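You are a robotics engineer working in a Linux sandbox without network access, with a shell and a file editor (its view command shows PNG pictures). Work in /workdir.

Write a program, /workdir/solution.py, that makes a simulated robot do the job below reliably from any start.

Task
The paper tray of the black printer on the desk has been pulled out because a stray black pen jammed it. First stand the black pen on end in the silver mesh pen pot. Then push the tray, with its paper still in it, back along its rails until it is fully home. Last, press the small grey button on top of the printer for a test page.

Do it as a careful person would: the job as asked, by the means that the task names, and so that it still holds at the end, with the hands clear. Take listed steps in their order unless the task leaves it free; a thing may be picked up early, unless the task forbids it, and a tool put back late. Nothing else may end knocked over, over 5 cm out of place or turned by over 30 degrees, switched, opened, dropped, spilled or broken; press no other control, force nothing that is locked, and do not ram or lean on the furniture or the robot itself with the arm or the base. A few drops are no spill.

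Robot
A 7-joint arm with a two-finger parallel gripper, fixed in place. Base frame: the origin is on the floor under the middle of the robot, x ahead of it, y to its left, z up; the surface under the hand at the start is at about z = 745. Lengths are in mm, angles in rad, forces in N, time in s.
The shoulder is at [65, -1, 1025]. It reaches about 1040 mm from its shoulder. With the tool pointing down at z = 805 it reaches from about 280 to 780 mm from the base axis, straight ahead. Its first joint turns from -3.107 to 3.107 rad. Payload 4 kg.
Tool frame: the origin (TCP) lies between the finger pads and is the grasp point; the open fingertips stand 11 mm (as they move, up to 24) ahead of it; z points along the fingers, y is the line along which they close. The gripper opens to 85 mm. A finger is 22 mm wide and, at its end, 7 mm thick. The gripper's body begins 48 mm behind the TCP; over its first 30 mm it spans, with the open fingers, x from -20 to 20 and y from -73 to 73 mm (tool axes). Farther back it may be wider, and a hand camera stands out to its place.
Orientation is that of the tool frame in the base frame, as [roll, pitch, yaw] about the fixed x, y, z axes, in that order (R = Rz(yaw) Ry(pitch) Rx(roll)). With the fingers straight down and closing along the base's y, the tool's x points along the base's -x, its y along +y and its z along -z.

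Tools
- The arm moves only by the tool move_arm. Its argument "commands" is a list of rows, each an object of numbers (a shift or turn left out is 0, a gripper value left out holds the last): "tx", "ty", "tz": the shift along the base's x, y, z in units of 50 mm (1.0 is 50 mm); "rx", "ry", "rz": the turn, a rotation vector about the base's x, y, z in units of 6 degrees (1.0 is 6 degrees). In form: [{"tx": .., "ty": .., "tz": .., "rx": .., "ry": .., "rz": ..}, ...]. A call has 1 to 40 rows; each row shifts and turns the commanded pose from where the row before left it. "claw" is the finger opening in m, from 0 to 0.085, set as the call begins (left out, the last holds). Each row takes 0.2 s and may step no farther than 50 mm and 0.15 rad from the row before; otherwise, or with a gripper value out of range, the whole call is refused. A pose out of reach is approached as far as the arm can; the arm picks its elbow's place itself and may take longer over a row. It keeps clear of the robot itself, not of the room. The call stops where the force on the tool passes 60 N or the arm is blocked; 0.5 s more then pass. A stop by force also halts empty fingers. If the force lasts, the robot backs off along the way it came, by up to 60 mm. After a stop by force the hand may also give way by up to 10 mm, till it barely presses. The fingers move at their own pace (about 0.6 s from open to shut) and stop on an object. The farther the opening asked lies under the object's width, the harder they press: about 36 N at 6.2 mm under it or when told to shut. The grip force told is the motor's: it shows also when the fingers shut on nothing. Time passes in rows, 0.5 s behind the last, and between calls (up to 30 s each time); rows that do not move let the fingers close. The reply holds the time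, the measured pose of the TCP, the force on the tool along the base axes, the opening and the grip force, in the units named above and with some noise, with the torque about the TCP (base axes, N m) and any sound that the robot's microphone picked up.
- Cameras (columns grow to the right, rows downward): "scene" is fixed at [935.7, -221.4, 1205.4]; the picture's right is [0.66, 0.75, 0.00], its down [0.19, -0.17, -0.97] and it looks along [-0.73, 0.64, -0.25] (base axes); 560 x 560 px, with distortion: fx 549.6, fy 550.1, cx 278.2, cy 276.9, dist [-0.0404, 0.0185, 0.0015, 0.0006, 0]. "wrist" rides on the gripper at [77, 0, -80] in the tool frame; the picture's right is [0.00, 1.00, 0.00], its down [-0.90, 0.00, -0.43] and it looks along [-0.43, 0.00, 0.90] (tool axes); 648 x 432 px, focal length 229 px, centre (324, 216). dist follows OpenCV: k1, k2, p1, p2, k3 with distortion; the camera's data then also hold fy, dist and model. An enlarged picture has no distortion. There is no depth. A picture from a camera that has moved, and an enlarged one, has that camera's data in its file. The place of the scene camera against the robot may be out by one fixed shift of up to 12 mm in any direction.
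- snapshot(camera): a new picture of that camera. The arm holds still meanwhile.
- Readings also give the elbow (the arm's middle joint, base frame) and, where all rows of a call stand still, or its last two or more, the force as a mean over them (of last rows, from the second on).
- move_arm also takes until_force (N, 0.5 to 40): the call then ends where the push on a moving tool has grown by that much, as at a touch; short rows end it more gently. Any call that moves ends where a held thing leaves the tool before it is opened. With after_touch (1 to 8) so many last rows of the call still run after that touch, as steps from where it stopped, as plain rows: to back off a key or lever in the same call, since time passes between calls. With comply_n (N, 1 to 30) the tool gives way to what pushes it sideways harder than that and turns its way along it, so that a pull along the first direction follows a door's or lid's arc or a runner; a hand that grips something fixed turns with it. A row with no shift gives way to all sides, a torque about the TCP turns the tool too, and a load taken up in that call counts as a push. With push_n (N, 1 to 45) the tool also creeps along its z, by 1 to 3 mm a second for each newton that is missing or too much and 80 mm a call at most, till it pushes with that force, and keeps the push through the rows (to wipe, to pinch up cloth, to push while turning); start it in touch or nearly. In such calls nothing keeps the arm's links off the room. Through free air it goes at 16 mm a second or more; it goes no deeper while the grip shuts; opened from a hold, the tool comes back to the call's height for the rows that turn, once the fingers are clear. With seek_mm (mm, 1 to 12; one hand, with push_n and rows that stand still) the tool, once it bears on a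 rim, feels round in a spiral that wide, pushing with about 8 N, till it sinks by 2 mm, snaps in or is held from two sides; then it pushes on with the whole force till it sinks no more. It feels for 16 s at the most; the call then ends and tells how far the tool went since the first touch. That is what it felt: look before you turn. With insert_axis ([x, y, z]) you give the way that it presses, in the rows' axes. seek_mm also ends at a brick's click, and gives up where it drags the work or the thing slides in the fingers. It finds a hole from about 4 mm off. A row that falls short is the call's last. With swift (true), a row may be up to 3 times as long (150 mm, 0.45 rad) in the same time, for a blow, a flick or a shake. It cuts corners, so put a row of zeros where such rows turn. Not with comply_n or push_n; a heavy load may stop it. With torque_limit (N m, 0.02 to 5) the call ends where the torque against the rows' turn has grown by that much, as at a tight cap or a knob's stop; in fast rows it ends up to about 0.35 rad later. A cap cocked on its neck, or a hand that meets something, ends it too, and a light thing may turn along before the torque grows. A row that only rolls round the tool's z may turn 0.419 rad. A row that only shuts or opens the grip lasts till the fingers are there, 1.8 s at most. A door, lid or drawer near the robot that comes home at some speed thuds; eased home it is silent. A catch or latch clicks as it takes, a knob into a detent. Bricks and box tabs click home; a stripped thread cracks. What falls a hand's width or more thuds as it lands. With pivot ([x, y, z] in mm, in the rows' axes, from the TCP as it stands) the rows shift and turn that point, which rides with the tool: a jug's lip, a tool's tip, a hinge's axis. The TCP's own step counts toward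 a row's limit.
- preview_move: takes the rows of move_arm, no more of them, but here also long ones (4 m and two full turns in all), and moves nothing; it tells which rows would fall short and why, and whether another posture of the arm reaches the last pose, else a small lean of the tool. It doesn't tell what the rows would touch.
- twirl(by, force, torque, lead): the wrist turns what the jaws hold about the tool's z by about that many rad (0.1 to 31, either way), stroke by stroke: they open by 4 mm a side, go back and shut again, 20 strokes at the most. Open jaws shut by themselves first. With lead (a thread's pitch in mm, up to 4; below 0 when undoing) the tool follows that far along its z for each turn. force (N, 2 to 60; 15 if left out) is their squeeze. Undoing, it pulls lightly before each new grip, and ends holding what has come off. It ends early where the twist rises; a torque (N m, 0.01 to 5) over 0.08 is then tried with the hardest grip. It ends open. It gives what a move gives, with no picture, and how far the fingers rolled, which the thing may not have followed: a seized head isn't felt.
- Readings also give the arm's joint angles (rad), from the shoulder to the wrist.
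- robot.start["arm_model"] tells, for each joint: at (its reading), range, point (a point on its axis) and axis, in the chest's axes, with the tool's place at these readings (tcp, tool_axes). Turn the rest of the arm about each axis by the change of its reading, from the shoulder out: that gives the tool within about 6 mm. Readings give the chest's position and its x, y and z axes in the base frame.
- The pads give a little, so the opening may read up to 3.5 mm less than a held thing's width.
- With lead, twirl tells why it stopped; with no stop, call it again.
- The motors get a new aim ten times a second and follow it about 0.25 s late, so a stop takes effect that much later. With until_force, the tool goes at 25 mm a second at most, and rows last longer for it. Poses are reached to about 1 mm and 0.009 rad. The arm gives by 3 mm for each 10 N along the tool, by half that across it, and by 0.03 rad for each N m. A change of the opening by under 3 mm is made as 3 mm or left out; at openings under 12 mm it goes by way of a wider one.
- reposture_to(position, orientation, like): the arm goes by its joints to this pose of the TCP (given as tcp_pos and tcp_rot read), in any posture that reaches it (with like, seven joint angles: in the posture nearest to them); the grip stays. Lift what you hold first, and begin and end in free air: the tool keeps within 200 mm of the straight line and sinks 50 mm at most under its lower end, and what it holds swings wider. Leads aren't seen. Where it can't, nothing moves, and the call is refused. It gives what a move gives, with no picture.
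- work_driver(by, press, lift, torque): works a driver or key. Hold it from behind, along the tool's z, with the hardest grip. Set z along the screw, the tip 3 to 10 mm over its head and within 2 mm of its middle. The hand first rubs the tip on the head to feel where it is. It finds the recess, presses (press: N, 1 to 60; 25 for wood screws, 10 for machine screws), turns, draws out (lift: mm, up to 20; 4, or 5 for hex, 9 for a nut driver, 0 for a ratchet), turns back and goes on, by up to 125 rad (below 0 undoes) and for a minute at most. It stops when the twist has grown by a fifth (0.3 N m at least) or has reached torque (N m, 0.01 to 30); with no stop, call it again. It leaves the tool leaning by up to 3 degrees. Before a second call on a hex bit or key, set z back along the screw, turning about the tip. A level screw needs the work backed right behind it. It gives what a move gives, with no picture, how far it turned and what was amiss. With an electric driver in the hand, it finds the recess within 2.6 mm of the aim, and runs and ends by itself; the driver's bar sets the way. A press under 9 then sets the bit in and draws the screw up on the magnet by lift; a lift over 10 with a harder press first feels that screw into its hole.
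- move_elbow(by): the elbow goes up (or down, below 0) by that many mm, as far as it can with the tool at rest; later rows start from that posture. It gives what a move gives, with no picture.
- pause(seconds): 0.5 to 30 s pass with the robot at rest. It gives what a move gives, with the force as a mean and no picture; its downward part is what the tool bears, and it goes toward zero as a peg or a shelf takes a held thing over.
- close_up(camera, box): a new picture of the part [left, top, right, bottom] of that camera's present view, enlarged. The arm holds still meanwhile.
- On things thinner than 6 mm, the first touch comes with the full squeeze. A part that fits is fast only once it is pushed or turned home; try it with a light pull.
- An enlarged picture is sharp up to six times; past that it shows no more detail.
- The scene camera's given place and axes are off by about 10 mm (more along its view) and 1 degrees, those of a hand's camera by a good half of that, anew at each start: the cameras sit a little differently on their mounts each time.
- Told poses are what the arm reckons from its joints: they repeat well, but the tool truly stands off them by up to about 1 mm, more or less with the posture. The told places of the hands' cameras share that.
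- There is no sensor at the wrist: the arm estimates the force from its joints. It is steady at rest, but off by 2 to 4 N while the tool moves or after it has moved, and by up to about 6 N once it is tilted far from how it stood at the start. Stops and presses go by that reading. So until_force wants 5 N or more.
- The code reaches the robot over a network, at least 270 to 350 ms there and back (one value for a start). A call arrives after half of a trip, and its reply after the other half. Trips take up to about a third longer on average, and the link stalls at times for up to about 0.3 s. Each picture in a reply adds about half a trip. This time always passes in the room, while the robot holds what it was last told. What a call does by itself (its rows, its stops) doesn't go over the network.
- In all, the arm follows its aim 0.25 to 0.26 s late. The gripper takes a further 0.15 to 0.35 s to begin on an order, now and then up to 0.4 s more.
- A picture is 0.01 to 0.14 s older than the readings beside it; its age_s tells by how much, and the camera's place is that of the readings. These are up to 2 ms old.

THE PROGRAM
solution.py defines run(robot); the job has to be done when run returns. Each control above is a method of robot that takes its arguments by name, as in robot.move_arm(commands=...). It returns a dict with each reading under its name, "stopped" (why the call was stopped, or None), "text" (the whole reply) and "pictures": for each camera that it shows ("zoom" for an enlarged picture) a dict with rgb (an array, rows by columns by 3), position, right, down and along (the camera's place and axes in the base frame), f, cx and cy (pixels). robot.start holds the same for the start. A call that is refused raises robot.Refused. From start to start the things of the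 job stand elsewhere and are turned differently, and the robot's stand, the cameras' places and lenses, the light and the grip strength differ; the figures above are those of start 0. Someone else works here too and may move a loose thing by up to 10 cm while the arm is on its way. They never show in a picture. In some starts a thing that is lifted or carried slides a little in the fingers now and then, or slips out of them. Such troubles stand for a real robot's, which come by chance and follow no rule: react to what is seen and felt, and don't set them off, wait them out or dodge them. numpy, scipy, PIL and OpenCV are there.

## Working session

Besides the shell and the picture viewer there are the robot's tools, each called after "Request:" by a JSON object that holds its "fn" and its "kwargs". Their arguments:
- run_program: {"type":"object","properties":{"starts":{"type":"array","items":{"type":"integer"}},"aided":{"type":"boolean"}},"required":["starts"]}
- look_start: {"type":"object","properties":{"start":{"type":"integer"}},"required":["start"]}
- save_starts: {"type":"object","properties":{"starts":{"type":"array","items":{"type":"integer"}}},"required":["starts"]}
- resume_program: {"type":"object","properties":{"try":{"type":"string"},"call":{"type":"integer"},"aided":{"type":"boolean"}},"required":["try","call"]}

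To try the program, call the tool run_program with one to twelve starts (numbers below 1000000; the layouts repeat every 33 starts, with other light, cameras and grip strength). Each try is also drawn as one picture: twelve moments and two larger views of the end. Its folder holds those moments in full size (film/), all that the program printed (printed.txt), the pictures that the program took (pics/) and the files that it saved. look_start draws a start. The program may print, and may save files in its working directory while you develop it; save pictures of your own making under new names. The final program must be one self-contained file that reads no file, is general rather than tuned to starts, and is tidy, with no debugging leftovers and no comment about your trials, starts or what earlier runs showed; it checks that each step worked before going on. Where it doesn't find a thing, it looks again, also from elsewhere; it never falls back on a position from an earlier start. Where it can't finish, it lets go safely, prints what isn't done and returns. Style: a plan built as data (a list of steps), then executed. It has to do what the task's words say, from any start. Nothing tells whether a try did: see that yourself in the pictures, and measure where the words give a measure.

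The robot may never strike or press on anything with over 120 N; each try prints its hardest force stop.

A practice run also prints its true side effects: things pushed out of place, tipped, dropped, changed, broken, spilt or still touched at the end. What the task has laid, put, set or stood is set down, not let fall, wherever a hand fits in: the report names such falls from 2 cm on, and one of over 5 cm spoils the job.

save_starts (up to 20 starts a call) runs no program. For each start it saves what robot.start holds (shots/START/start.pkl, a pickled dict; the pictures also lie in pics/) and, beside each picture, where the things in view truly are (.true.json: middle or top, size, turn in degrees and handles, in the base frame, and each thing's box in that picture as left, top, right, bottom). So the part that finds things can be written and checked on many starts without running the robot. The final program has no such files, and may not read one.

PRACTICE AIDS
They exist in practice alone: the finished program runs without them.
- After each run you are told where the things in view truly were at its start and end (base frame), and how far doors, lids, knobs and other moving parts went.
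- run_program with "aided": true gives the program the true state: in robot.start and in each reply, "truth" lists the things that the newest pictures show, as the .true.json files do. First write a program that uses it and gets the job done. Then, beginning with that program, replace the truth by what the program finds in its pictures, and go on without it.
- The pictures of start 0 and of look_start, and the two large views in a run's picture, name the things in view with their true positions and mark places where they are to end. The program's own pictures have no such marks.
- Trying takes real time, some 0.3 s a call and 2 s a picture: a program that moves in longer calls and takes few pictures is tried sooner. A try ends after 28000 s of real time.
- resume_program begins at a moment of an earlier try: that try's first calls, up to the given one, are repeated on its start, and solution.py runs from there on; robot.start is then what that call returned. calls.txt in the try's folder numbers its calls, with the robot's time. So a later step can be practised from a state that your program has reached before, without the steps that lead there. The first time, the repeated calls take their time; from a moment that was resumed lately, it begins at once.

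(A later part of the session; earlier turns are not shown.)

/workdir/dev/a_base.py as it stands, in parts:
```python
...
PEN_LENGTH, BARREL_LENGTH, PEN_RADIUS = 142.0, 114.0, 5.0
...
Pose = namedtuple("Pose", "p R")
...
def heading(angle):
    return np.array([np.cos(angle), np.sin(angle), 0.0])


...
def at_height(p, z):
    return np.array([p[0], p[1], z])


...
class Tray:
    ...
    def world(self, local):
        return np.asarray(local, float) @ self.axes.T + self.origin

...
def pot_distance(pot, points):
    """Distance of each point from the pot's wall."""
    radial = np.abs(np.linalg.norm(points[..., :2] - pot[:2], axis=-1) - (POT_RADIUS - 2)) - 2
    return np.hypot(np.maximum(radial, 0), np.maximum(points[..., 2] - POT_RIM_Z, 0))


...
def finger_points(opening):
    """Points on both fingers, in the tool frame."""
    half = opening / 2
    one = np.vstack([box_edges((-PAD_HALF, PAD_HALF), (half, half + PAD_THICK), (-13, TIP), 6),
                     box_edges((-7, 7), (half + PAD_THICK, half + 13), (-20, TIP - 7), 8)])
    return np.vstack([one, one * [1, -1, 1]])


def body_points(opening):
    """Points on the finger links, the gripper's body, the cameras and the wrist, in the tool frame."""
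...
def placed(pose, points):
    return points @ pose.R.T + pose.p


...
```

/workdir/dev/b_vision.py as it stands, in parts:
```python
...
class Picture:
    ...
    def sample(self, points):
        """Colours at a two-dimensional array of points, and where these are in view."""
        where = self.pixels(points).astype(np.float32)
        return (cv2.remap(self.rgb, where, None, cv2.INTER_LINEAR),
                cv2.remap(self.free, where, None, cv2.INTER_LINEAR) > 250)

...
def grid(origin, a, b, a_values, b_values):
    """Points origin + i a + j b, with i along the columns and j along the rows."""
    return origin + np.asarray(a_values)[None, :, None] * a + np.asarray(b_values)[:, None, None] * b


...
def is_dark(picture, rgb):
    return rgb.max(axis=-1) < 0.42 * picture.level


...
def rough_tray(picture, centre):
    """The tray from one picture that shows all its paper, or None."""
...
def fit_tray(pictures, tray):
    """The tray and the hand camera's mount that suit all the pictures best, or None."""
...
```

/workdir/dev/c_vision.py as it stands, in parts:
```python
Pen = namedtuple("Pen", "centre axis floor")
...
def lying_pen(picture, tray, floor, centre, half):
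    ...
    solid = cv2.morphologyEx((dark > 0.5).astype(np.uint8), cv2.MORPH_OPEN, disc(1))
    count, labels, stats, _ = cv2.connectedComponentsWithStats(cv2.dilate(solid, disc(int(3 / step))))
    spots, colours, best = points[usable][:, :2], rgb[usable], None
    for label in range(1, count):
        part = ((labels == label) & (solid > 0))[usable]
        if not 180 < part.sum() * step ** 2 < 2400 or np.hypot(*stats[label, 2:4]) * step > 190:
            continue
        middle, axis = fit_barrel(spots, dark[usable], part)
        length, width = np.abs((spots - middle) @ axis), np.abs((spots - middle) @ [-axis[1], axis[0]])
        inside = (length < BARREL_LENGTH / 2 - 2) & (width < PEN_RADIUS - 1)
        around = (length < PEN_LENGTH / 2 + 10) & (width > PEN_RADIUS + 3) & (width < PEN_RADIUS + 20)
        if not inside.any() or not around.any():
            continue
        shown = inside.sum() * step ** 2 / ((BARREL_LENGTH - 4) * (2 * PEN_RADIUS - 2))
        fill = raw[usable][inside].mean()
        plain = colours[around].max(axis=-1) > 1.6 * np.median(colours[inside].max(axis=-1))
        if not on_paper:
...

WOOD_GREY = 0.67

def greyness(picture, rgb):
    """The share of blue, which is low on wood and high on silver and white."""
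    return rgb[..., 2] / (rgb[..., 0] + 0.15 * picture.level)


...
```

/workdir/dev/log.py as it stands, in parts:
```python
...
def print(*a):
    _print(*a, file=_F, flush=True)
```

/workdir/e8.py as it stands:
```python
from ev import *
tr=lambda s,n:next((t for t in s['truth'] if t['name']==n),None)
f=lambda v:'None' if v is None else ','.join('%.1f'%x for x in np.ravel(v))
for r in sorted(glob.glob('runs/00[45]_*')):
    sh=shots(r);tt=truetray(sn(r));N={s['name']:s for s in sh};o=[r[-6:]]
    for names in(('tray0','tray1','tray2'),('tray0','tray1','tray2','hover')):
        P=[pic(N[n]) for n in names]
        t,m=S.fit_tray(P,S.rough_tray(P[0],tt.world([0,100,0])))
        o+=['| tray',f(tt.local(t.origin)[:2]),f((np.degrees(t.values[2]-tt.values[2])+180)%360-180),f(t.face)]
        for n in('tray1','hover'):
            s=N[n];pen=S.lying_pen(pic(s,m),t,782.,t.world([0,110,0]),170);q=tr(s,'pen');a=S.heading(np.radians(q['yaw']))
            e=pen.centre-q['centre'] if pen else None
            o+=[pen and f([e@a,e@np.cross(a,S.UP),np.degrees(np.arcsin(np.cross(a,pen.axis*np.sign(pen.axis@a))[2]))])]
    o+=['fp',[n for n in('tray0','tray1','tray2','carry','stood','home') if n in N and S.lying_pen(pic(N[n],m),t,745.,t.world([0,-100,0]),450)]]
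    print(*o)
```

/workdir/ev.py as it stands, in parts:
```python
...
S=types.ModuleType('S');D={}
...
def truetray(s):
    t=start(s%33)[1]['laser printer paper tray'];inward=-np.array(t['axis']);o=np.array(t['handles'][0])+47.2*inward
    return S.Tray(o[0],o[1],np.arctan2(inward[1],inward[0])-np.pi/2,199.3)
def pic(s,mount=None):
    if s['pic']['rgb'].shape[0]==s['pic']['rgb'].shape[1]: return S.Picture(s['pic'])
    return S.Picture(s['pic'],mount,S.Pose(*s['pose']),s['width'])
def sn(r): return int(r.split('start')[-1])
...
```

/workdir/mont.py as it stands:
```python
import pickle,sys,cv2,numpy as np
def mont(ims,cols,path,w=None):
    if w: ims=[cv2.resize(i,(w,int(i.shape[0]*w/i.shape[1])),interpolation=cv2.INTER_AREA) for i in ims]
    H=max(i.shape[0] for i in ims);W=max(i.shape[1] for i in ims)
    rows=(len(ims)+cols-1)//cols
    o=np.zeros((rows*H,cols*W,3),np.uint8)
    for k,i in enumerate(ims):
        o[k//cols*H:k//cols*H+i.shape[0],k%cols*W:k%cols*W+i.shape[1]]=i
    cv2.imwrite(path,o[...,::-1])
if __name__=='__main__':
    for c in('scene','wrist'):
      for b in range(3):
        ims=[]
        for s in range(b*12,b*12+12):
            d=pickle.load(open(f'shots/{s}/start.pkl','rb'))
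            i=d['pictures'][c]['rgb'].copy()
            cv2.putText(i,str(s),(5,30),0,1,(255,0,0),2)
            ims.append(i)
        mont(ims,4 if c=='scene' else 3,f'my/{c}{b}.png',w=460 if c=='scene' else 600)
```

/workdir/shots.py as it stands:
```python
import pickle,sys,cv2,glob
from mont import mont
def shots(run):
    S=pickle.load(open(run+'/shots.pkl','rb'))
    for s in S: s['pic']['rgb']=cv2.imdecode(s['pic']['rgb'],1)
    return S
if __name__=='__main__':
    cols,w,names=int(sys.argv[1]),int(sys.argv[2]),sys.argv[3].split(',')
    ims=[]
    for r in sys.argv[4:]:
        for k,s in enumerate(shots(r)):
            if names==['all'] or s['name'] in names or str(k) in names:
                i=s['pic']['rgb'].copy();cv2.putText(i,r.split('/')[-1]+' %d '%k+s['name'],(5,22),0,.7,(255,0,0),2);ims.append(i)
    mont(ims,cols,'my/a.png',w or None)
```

```bash
cd /workdir && python - <<'E'
s=open('dev/c_vision.py').read()
a=s.index('        length, width = np.abs((spots - middle) @ axis)');b=s.index('WOOD_GREY = 0.67')
s=s[:a]+'''        length, side = np.abs((spots - middle) @ axis), (spots - middle) @ [-axis[1], axis[0]]
        inside = (length < BARREL_LENGTH / 2 - 2) & (np.abs(side) < PEN_RADIUS - 1)
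        flanks = [(length < PEN_LENGTH / 2 + 10) & (np.abs(side - at) < 8) for at in (-16, 16)]
        if not inside.any() or not np.any(flanks):
            continue
        shown = inside.sum() * step ** 2 / ((BARREL_LENGTH - 4) * (2 * PEN_RADIUS - 2))
        fill = raw[usable][inside].mean()
        around = colours[flanks[0] | flanks[1]]
        if on_paper:
            alone = np.mean(around.max(axis=-1) > 1.6 * np.median(colours[inside].max(axis=-1))) > 0.8
        else:
            wood = (greyness(picture, around) < WOOD_GREY) & ~is_dark(picture, around)
            alone = wood.mean() > 0.92 and min(flank.sum() for flank in flanks) * step ** 2 > 700
        DBG(pen=(round(shown, 2), round(float(fill), 2), alone))
        if alone and shown > 0.25 and fill > 0.62 and (best is None or shown * fill > best[0]):
            best = shown * fill, Pen(at_height(middle, floor + PEN_RADIUS), at_height(axis, 0), floor)
    return best and best[1]


'''+s[b:]
s=s.replace("alone and shown > 0.25 and","alone and shown > (0.25 if on_paper else 0.6) and")
open('dev/c_vision.py','w').write(s)
E
python e8.py | sed 's/|.*| tray/ /'
```

```text
start0   -0.3,0.3 0.0 199.6 -5.5,-1.9,0.6 -4.7,-1.8,0.6 fp []
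start1   -0.6,-0.6 -0.3 199.8 -4.1,-1.4,-0.1 -4.3,-1.5,0.1 fp []
start2   0.6,-0.0 0.0 199.9 -4.3,-1.8,0.3 -4.2,-1.6,0.4 fp []
start3   -0.3,0.5 -0.1 199.5 -6.4,-1.1,0.3 -5.6,-0.7,-0.0 fp []
start4   -2.4,-0.4 -0.5 199.9 -6.4,-0.3,-0.5 -5.6,0.2,-0.2 fp []
start5   1.0,0.2 -0.2 200.0 -2.2,-0.1,-0.2 7.1,0.2,0.7 fp []
start6   1.5,-0.6 0.1 199.7 -3.0,-0.7,0.5 -2.4,-1.2,0.6 fp []
start7   0.6,1.1 0.1 199.4 -4.3,-2.9,-0.0 -4.2,-3.0,-0.1 fp []
start8   1.5,-0.0 -0.1 199.7 -2.4,-0.0,0.2 -2.4,-0.1,0.4 fp []
```

```bash
cd /workdir && cat > t6.py <<'E'
from ev import *
for lean,shift in((10,0),(10,-12),(18,-10),(18,-20),(0,0),(0,-15)):
  print('lean',lean,'foot shift',shift)
  for pitch in(15,25,35,45):
    o=[]
    for off in(45,38,30,22,10):
        p=np.radians(pitch);along=np.array([np.cos(p),0,np.sin(p)])
        grip=np.array([-11,0,24.])-3.5*np.array([-np.sin(p),0,np.cos(p)]);foot=grip+(off+67)*along
        h=S.heading(0);l=np.radians(lean);d=np.sin(l)*h-np.cos(l)*S.UP;y=np.cross(-S.UP,h)
        R=np.column_stack([d,y,np.cross(d,y)])@np.column_stack([along,[0,1,0],np.cross(along,[0,1,0])]).T
        pose=S.Pose(np.array([0,0,748.5])-shift*h*-1*-1*-1-R@foot,R)
        pts=S.placed(pose,np.vstack([S.body_points(30),S.finger_points(30),S.body_points(10),S.finger_points(10)]))
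        o.append('%5.1f'%S.pot_distance(np.zeros(3),pts).min())
    print('  ',pitch,*o,'tool z',R[:,2].round(2),'cam',S.placed(pose,S.CAMERA_AT).round(),'foot',S.placed(pose,foot).round(),'low',pts[:,2].min().round())
E
python t6.py
```

```text
lean 10 foot shift 0
   15   6.5   0.0   0.0   0.0   0.0 tool z [-0.91  0.   -0.42] cam [116.   0. 788.] foot [  0.   0. 748.] low 771.0
   25   8.5   7.2   1.4   0.0   0.0 tool z [-0.82  0.   -0.57] cam [120.   0. 812.] foot [  0.   0. 748.] low 797.0
   35  10.6   7.7   5.9   3.1   0.0 tool z [-0.71  0.   -0.71] cam [120.   0. 836.] foot [  0.   0. 748.] low 808.0
   45  13.1   8.7   6.1   5.7   0.6 tool z [-0.57  0.   -0.82] cam [115.   0. 859.] foot [  0.   0. 748.] low 811.0
lean 10 foot shift -12
   15   0.5   0.0   0.0   0.0   0.0 tool z [-0.91  0.   -0.42] cam [104.   0. 788.] foot [-12.   0. 748.] low 771.0
   25   2.9   0.9   0.0   0.0   0.0 tool z [-0.82  0.   -0.57] cam [108.   0. 812.] foot [-12.   0. 748.] low 797.0
   35   5.3   2.1   0.1   0.0   0.0 tool z [-0.71  0.   -0.71] cam [108.   0. 836.] foot [-12.   0. 748.] low 808.0
   45   7.8   3.6   0.4   0.0   0.0 tool z [-0.57  0.   -0.82] cam [103.   0. 859.] foot [-12.   0. 748.] low 811.0
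lean 18 foot shift -10
   15   0.0   0.0   0.0   0.0   0.0 tool z [-0.84  0.   -0.54] cam [ 99.   0. 804.] foot [-10.   0. 748.] low 789.0
   25   0.0   0.0   0.0   0.0   0.0 tool z [-0.73  0.   -0.68] cam [100.   0. 828.] foot [-10.   0. 748.] low 805.0
   35   0.0   0.0   0.0   0.0   0.0 tool z [-0.6  0.  -0.8] cam [ 96.   0. 852.] foot [-10.   0. 748.] low 807.0
   45   1.0   0.0   0.0   0.0   0.0 tool z [-0.45  0.   -0.89] cam [ 89.   0. 874.] foot [-10.   0. 748.] low 811.0
lean 18 foot shift -20
   15   0.0   0.0   0.0   0.0   0.0 tool z [-0.84  0.   -0.54] cam [ 89.   0. 804.] foot [-20.   0. 748.] low 789.0
   25   0.0   0.0   0.0   0.0   0.0 tool z [-0.73  0.   -0.68] cam [ 90.   0. 828.] foot [-20.   0. 748.] low 805.0
   35   0.7   0.0   0.0   0.0   0.0 tool z [-0.6  0.  -0.8] cam [ 86.   0. 852.] foot [-20.   0. 748.] low 807.0
   45   0.9   0.0   0.0   0.0   0.0 tool z [-0.45  0.   -0.89] cam [ 79.   0. 874.] foot [-20.   0. 748.] low 811.0
lean 0 foot shift 0
   15   3.1   0.0   0.0   0.0   0.0 tool z [-0.97  0.   -0.26] cam [121.   0. 768.] foot [  0.   0. 748.] low 748.0
   25   7.0   1.7   0.0   0.0   0.0 tool z [-0.91  0.   -0.42] cam [129.   0. 790.] foot [  0.   0. 748.] low 773.0
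   35   8.6   4.7   0.0   0.0   0.0 tool z [-0.82  0.   -0.57] cam [133.   0. 814.] foot [  0.   0. 748.] low 799.0
   45  10.6   5.4   1.9   0.0   0.0 tool z [-0.71  0.   -0.71] cam [133.   0. 838.] foot [  0.   0. 748.] low 810.0
lean 0 foot shift -15
   15   0.0   0.0   0.0   0.0   0.0 tool z [-0.97  0.   -0.26] cam [106.   0. 768.] foot [-15.   0. 748.] low 748.0
   25   8.7   1.8   0.0   0.0   0.0 tool z [-0.91  0.   -0.42] cam [114.   0. 790.] foot [-15.   0. 748.] low 773.0
   35  10.4   7.9   3.5   0.0   0.0 tool z [-0.82  0.   -0.57] cam [118.   0. 814.] foot [-15.   0. 748.] low 799.0
   45  12.6   8.4   7.4   4.9   0.0 tool z [-0.71  0.   -0.71] cam [118.   0. 838.] foot [-15.   0. 748.] low 810.0
```

```bash
cd /workdir && for s in 1 4 6 8; do grep -E "^\[ *-?[0-9]|pitch|heard" runs/005_start$s/log.txt | sed -E 's/q=.*spin=[-0-9.]*//' | cut -c1-150 | tr '\n' ';' | cut -c1-900; echo; echo; done; cat > t7.py <<'E'
from ev import *
ims=[]
for r in sorted(glob.glob('runs/005_*')):
    sh=shots(r);tt=truetray(sn(r));P=[pic(s) for s in sh[:3]]
    t,m=S.fit_tray(P,S.rough_tray(P[0],tt.world([0,100,0])));N={s['name']:s for s in sh}
    b=t.world([-157,t.face+49.5,968])
    for n in('tray0','button'):
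        if n in N:
            p=pic(N[n],m);rgb,_=p.sample(S.grid(S.at_height(b,960),t.right,t.inward,np.arange(-35,35,.5),np.arange(-25,100,.5)));ims.append(rgb.astype(np.uint8))
            q=rgb[100:].reshape(-1,3);print(r[-1],n,q[np.argsort(-q[:,0])[[0,100,200]]].round().tolist(),end=' ')
    print()
mont(ims,8,'my/a.png')
E
python t7.py
```

```text
[  0.8 168.9 783.4] -8.3;[  0.9 172.4 783.5] -7.8;  t=88.5 n=4 {'until_force': 35} p=[390.8, 629.9, 791.5] F=[-4.0, -15.0, 0.4] w=0.0 g=34.9  {'heard': 'thud'};[  0.8 173.9 783.5] -15.0;[  1.8 174.7 782.1] -18.9;[  2.1 174.9 781.5] -25.4;[  2.3 175.2 780.6] -31.1;[ 207.41942219  617.73615435 1035.01655836] 1.0;pitch 20.0;[-0.1  0.4  4. ];[0.  0.3 2.5];[-0.3  0.5  0.4];[-0.1  0.7 -0.8];[-0.4  0.7 -1.7];  t=118.1 n=2 {'until_force': 30} p=[233.2, 727.6, 991.1] F=[-0.2, -0.6, 2.1] w=0.0 g=34.6  {'heard': 'click'};[-0.3  0.5 -3.2];[-0.5  0.7 -4. ];[-0.5  0.6 -4. ];[-0.5  0.6 -4.1];[-0.5  0.6 -4.1];[-0.5  0.5 -4.2];[-0.5  0.5 -4.2];


[  0.9 169.2 784.4] -4.4;[  0.9 173.  784.4] -5.0;[  0.9 174.6 784.6] -10.2;[  1.1 174.9 784. ] -16.8;[  1.8 175.6 781.9] -22.7;[  2.5 176.3 780.6] -29.9;[ 208.94633528  667.38345965 1035.01655836] 1.0;pitch 29.999999999999996;[-0.5  0.   3. ];[-0.3 -0.2  1.1];[-0.4 -0.1  0.4];  t=119.5 n=2 {'until_force': 30} p=[232.3, 772.6, 993.1] F=[1.0, 0.8, 0.6] w=0.0 g=34.4  {'heard': 'click'};[-0.2  0.  -1.2];[-0.1  0.1 -2.5];[-0.1  0.  -2.5];[-0.1  0.  -2.6];[-0.1 -0.1 -2.7];[-0.1 -0.1 -2.7];[-0.2 -0.1 -2.8];[-0.2 -0.1 -2.8];[-0.2 -0.2 -2.8];


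[-1.000e-01  1.688e+02  7.849e+02] -2.8;  t=88.9 n=4 {'until_force': 35} p=[628.9, -439.9, 793.0] F=[-3.7, -1.3, 0.6] w=0.0 g=23.9  {'heard': 'thud'};[-1.000e-01  1.729e+02  7.849e+02] -3.7;[-1.000e-01  1.738e+02  7.844e+02] -8.6;[4.000e-01 1.740e+02 7.834e+02] -12.8;[6.000e-01 1.744e+02 7.826e+02] -20.1;[  1.1 174.9 781.5] -24.0;[ 623.53312345 -239.8216315  1035.01655836] 1.0;pitch 14.999999999999998;[-0.4  0.2  4.1];[-0.5  0.5  2. ];[-0.5  0.2  0.7];[-0.3  0.2 -0.6];[-0.3  0.1 -1.8];  t=120.2 n=2 {'until_force': 30} p=[728.8, -284.5, 990.9] F=[0.1, 0.3, 1.5] w=0.0 g=21.2  {'heard': 'click'};[-0.3  0.2 -3.1];[-0.3  0.2 -3.6];[-0.3  0.3 -3.8];[-0.3  0.3 -3.8];[-0.3  0.4 -3.9];[-0.3  0.4 -3.9];[-0.4  0.4 -3.9];


[5.000e-01 1.697e+02 7.851e+02] -3.7;  t=88.5 n=4 {'until_force': 35} p=[629.8, -390.4, 792.8] F=[-2.7, 0.6, -0.5] w=0.0 g=29.2  {'heard': 'thud'};[4.000e-01 1.738e+02 7.848e+02] -2.7;[4.000e-01 1.740e+02 7.847e+02] -7.8;[6.000e-01 1.741e+02 7.842e+02] -14.1;[  1.1 174.6 783.2] -19.7;[  1.6 175.1 781.9] -25.1;[ 620.9325832  -196.53259943 1035.01655836] 1.0;pitch 14.999999999999998;[ 0.4 -0.   3.9];[0.5 0.2 2.2];[0.4 0.4 0.7];[ 0.5  0.4 -0.2];[ 0.3  0.7 -1.3];  t=117.9 n=2 {'until_force': 30} p=[729.6, -233.9, 991.8] F=[1.4, 1.5, 2.8] w=0.0 g=28.5  {'heard': 'click'};[ 0.4  0.6 -2.2];[ 0.6  0.3 -3. ];[ 0.6  0.3 -3.5];[ 0.3  0.4 -3.2];[ 0.2  0.4 -3.2];[ 0.2  0.4 -3.3];[ 0.2  0.4 -3.3];


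1 tray0 [[0.0, 0.0, 0.0], [0.0, 0.0, 0.0], [0.0, 0.0, 0.0]] 1 button [[152.0, 142.0, 121.0], [109.0, 94.0, 66.0], [104.0, 84.0, 47.0]] 
2 tray0 [[0.0, 0.0, 0.0], [0.0, 0.0, 0.0], [0.0, 0.0, 0.0]] 2 button [[107.0, 105.0, 95.0], [88.0, 85.0, 77.0], [81.0, 62.0, 25.0]] 
3 tray0 [[0.0, 0.0, 0.0], [0.0, 0.0, 0.0], [0.0, 0.0, 0.0]] 3 button [[152.0, 139.0, 114.0], [104.0, 95.0, 75.0], [96.0, 74.0, 28.0]] 
4 tray0 [[0.0, 0.0, 0.0], [0.0, 0.0, 0.0], [0.0, 0.0, 0.0]] 4 button [[82.0, 76.0, 61.0], [71.0, 63.0, 44.0], [67.0, 57.0, 33.0]] 
5 tray0 [[0.0, 0.0, 0.0], [0.0, 0.0, 0.0], [0.0, 0.0, 0.0]] 5 button [[106.0, 109.0, 104.0], [75.0, 63.0, 35.0], [71.0, 64.0, 44.0]] 
6 tray0 [[251.0, 224.0, 205.0], [244.0, 217.0, 199.0], [240.0, 208.0, 186.0]] 6 button [[95.0, 93.0, 88.0], [75.0, 66.0, 55.0], [74.0, 62.0, 45.0]] 
7 tray0 [[170.0, 170.0, 164.0], [160.0, 162.0, 157.0], [158.0, 159.0, 153.0]] 7 button [[102.0, 104.0, 101.0], [89.0, 85.0, 74.0], [82.0, 75.0, 59.0]] 
8 tray0 [[255.0, 233.0, 207.0], [249.0, 221.0, 196.0], [244.0, 212.0, 189.0]] 8 button [[142.0, 143.0, 136.0], [83.0, 64.0, 20.0], [81.0, 73.0, 55.0]] 
```

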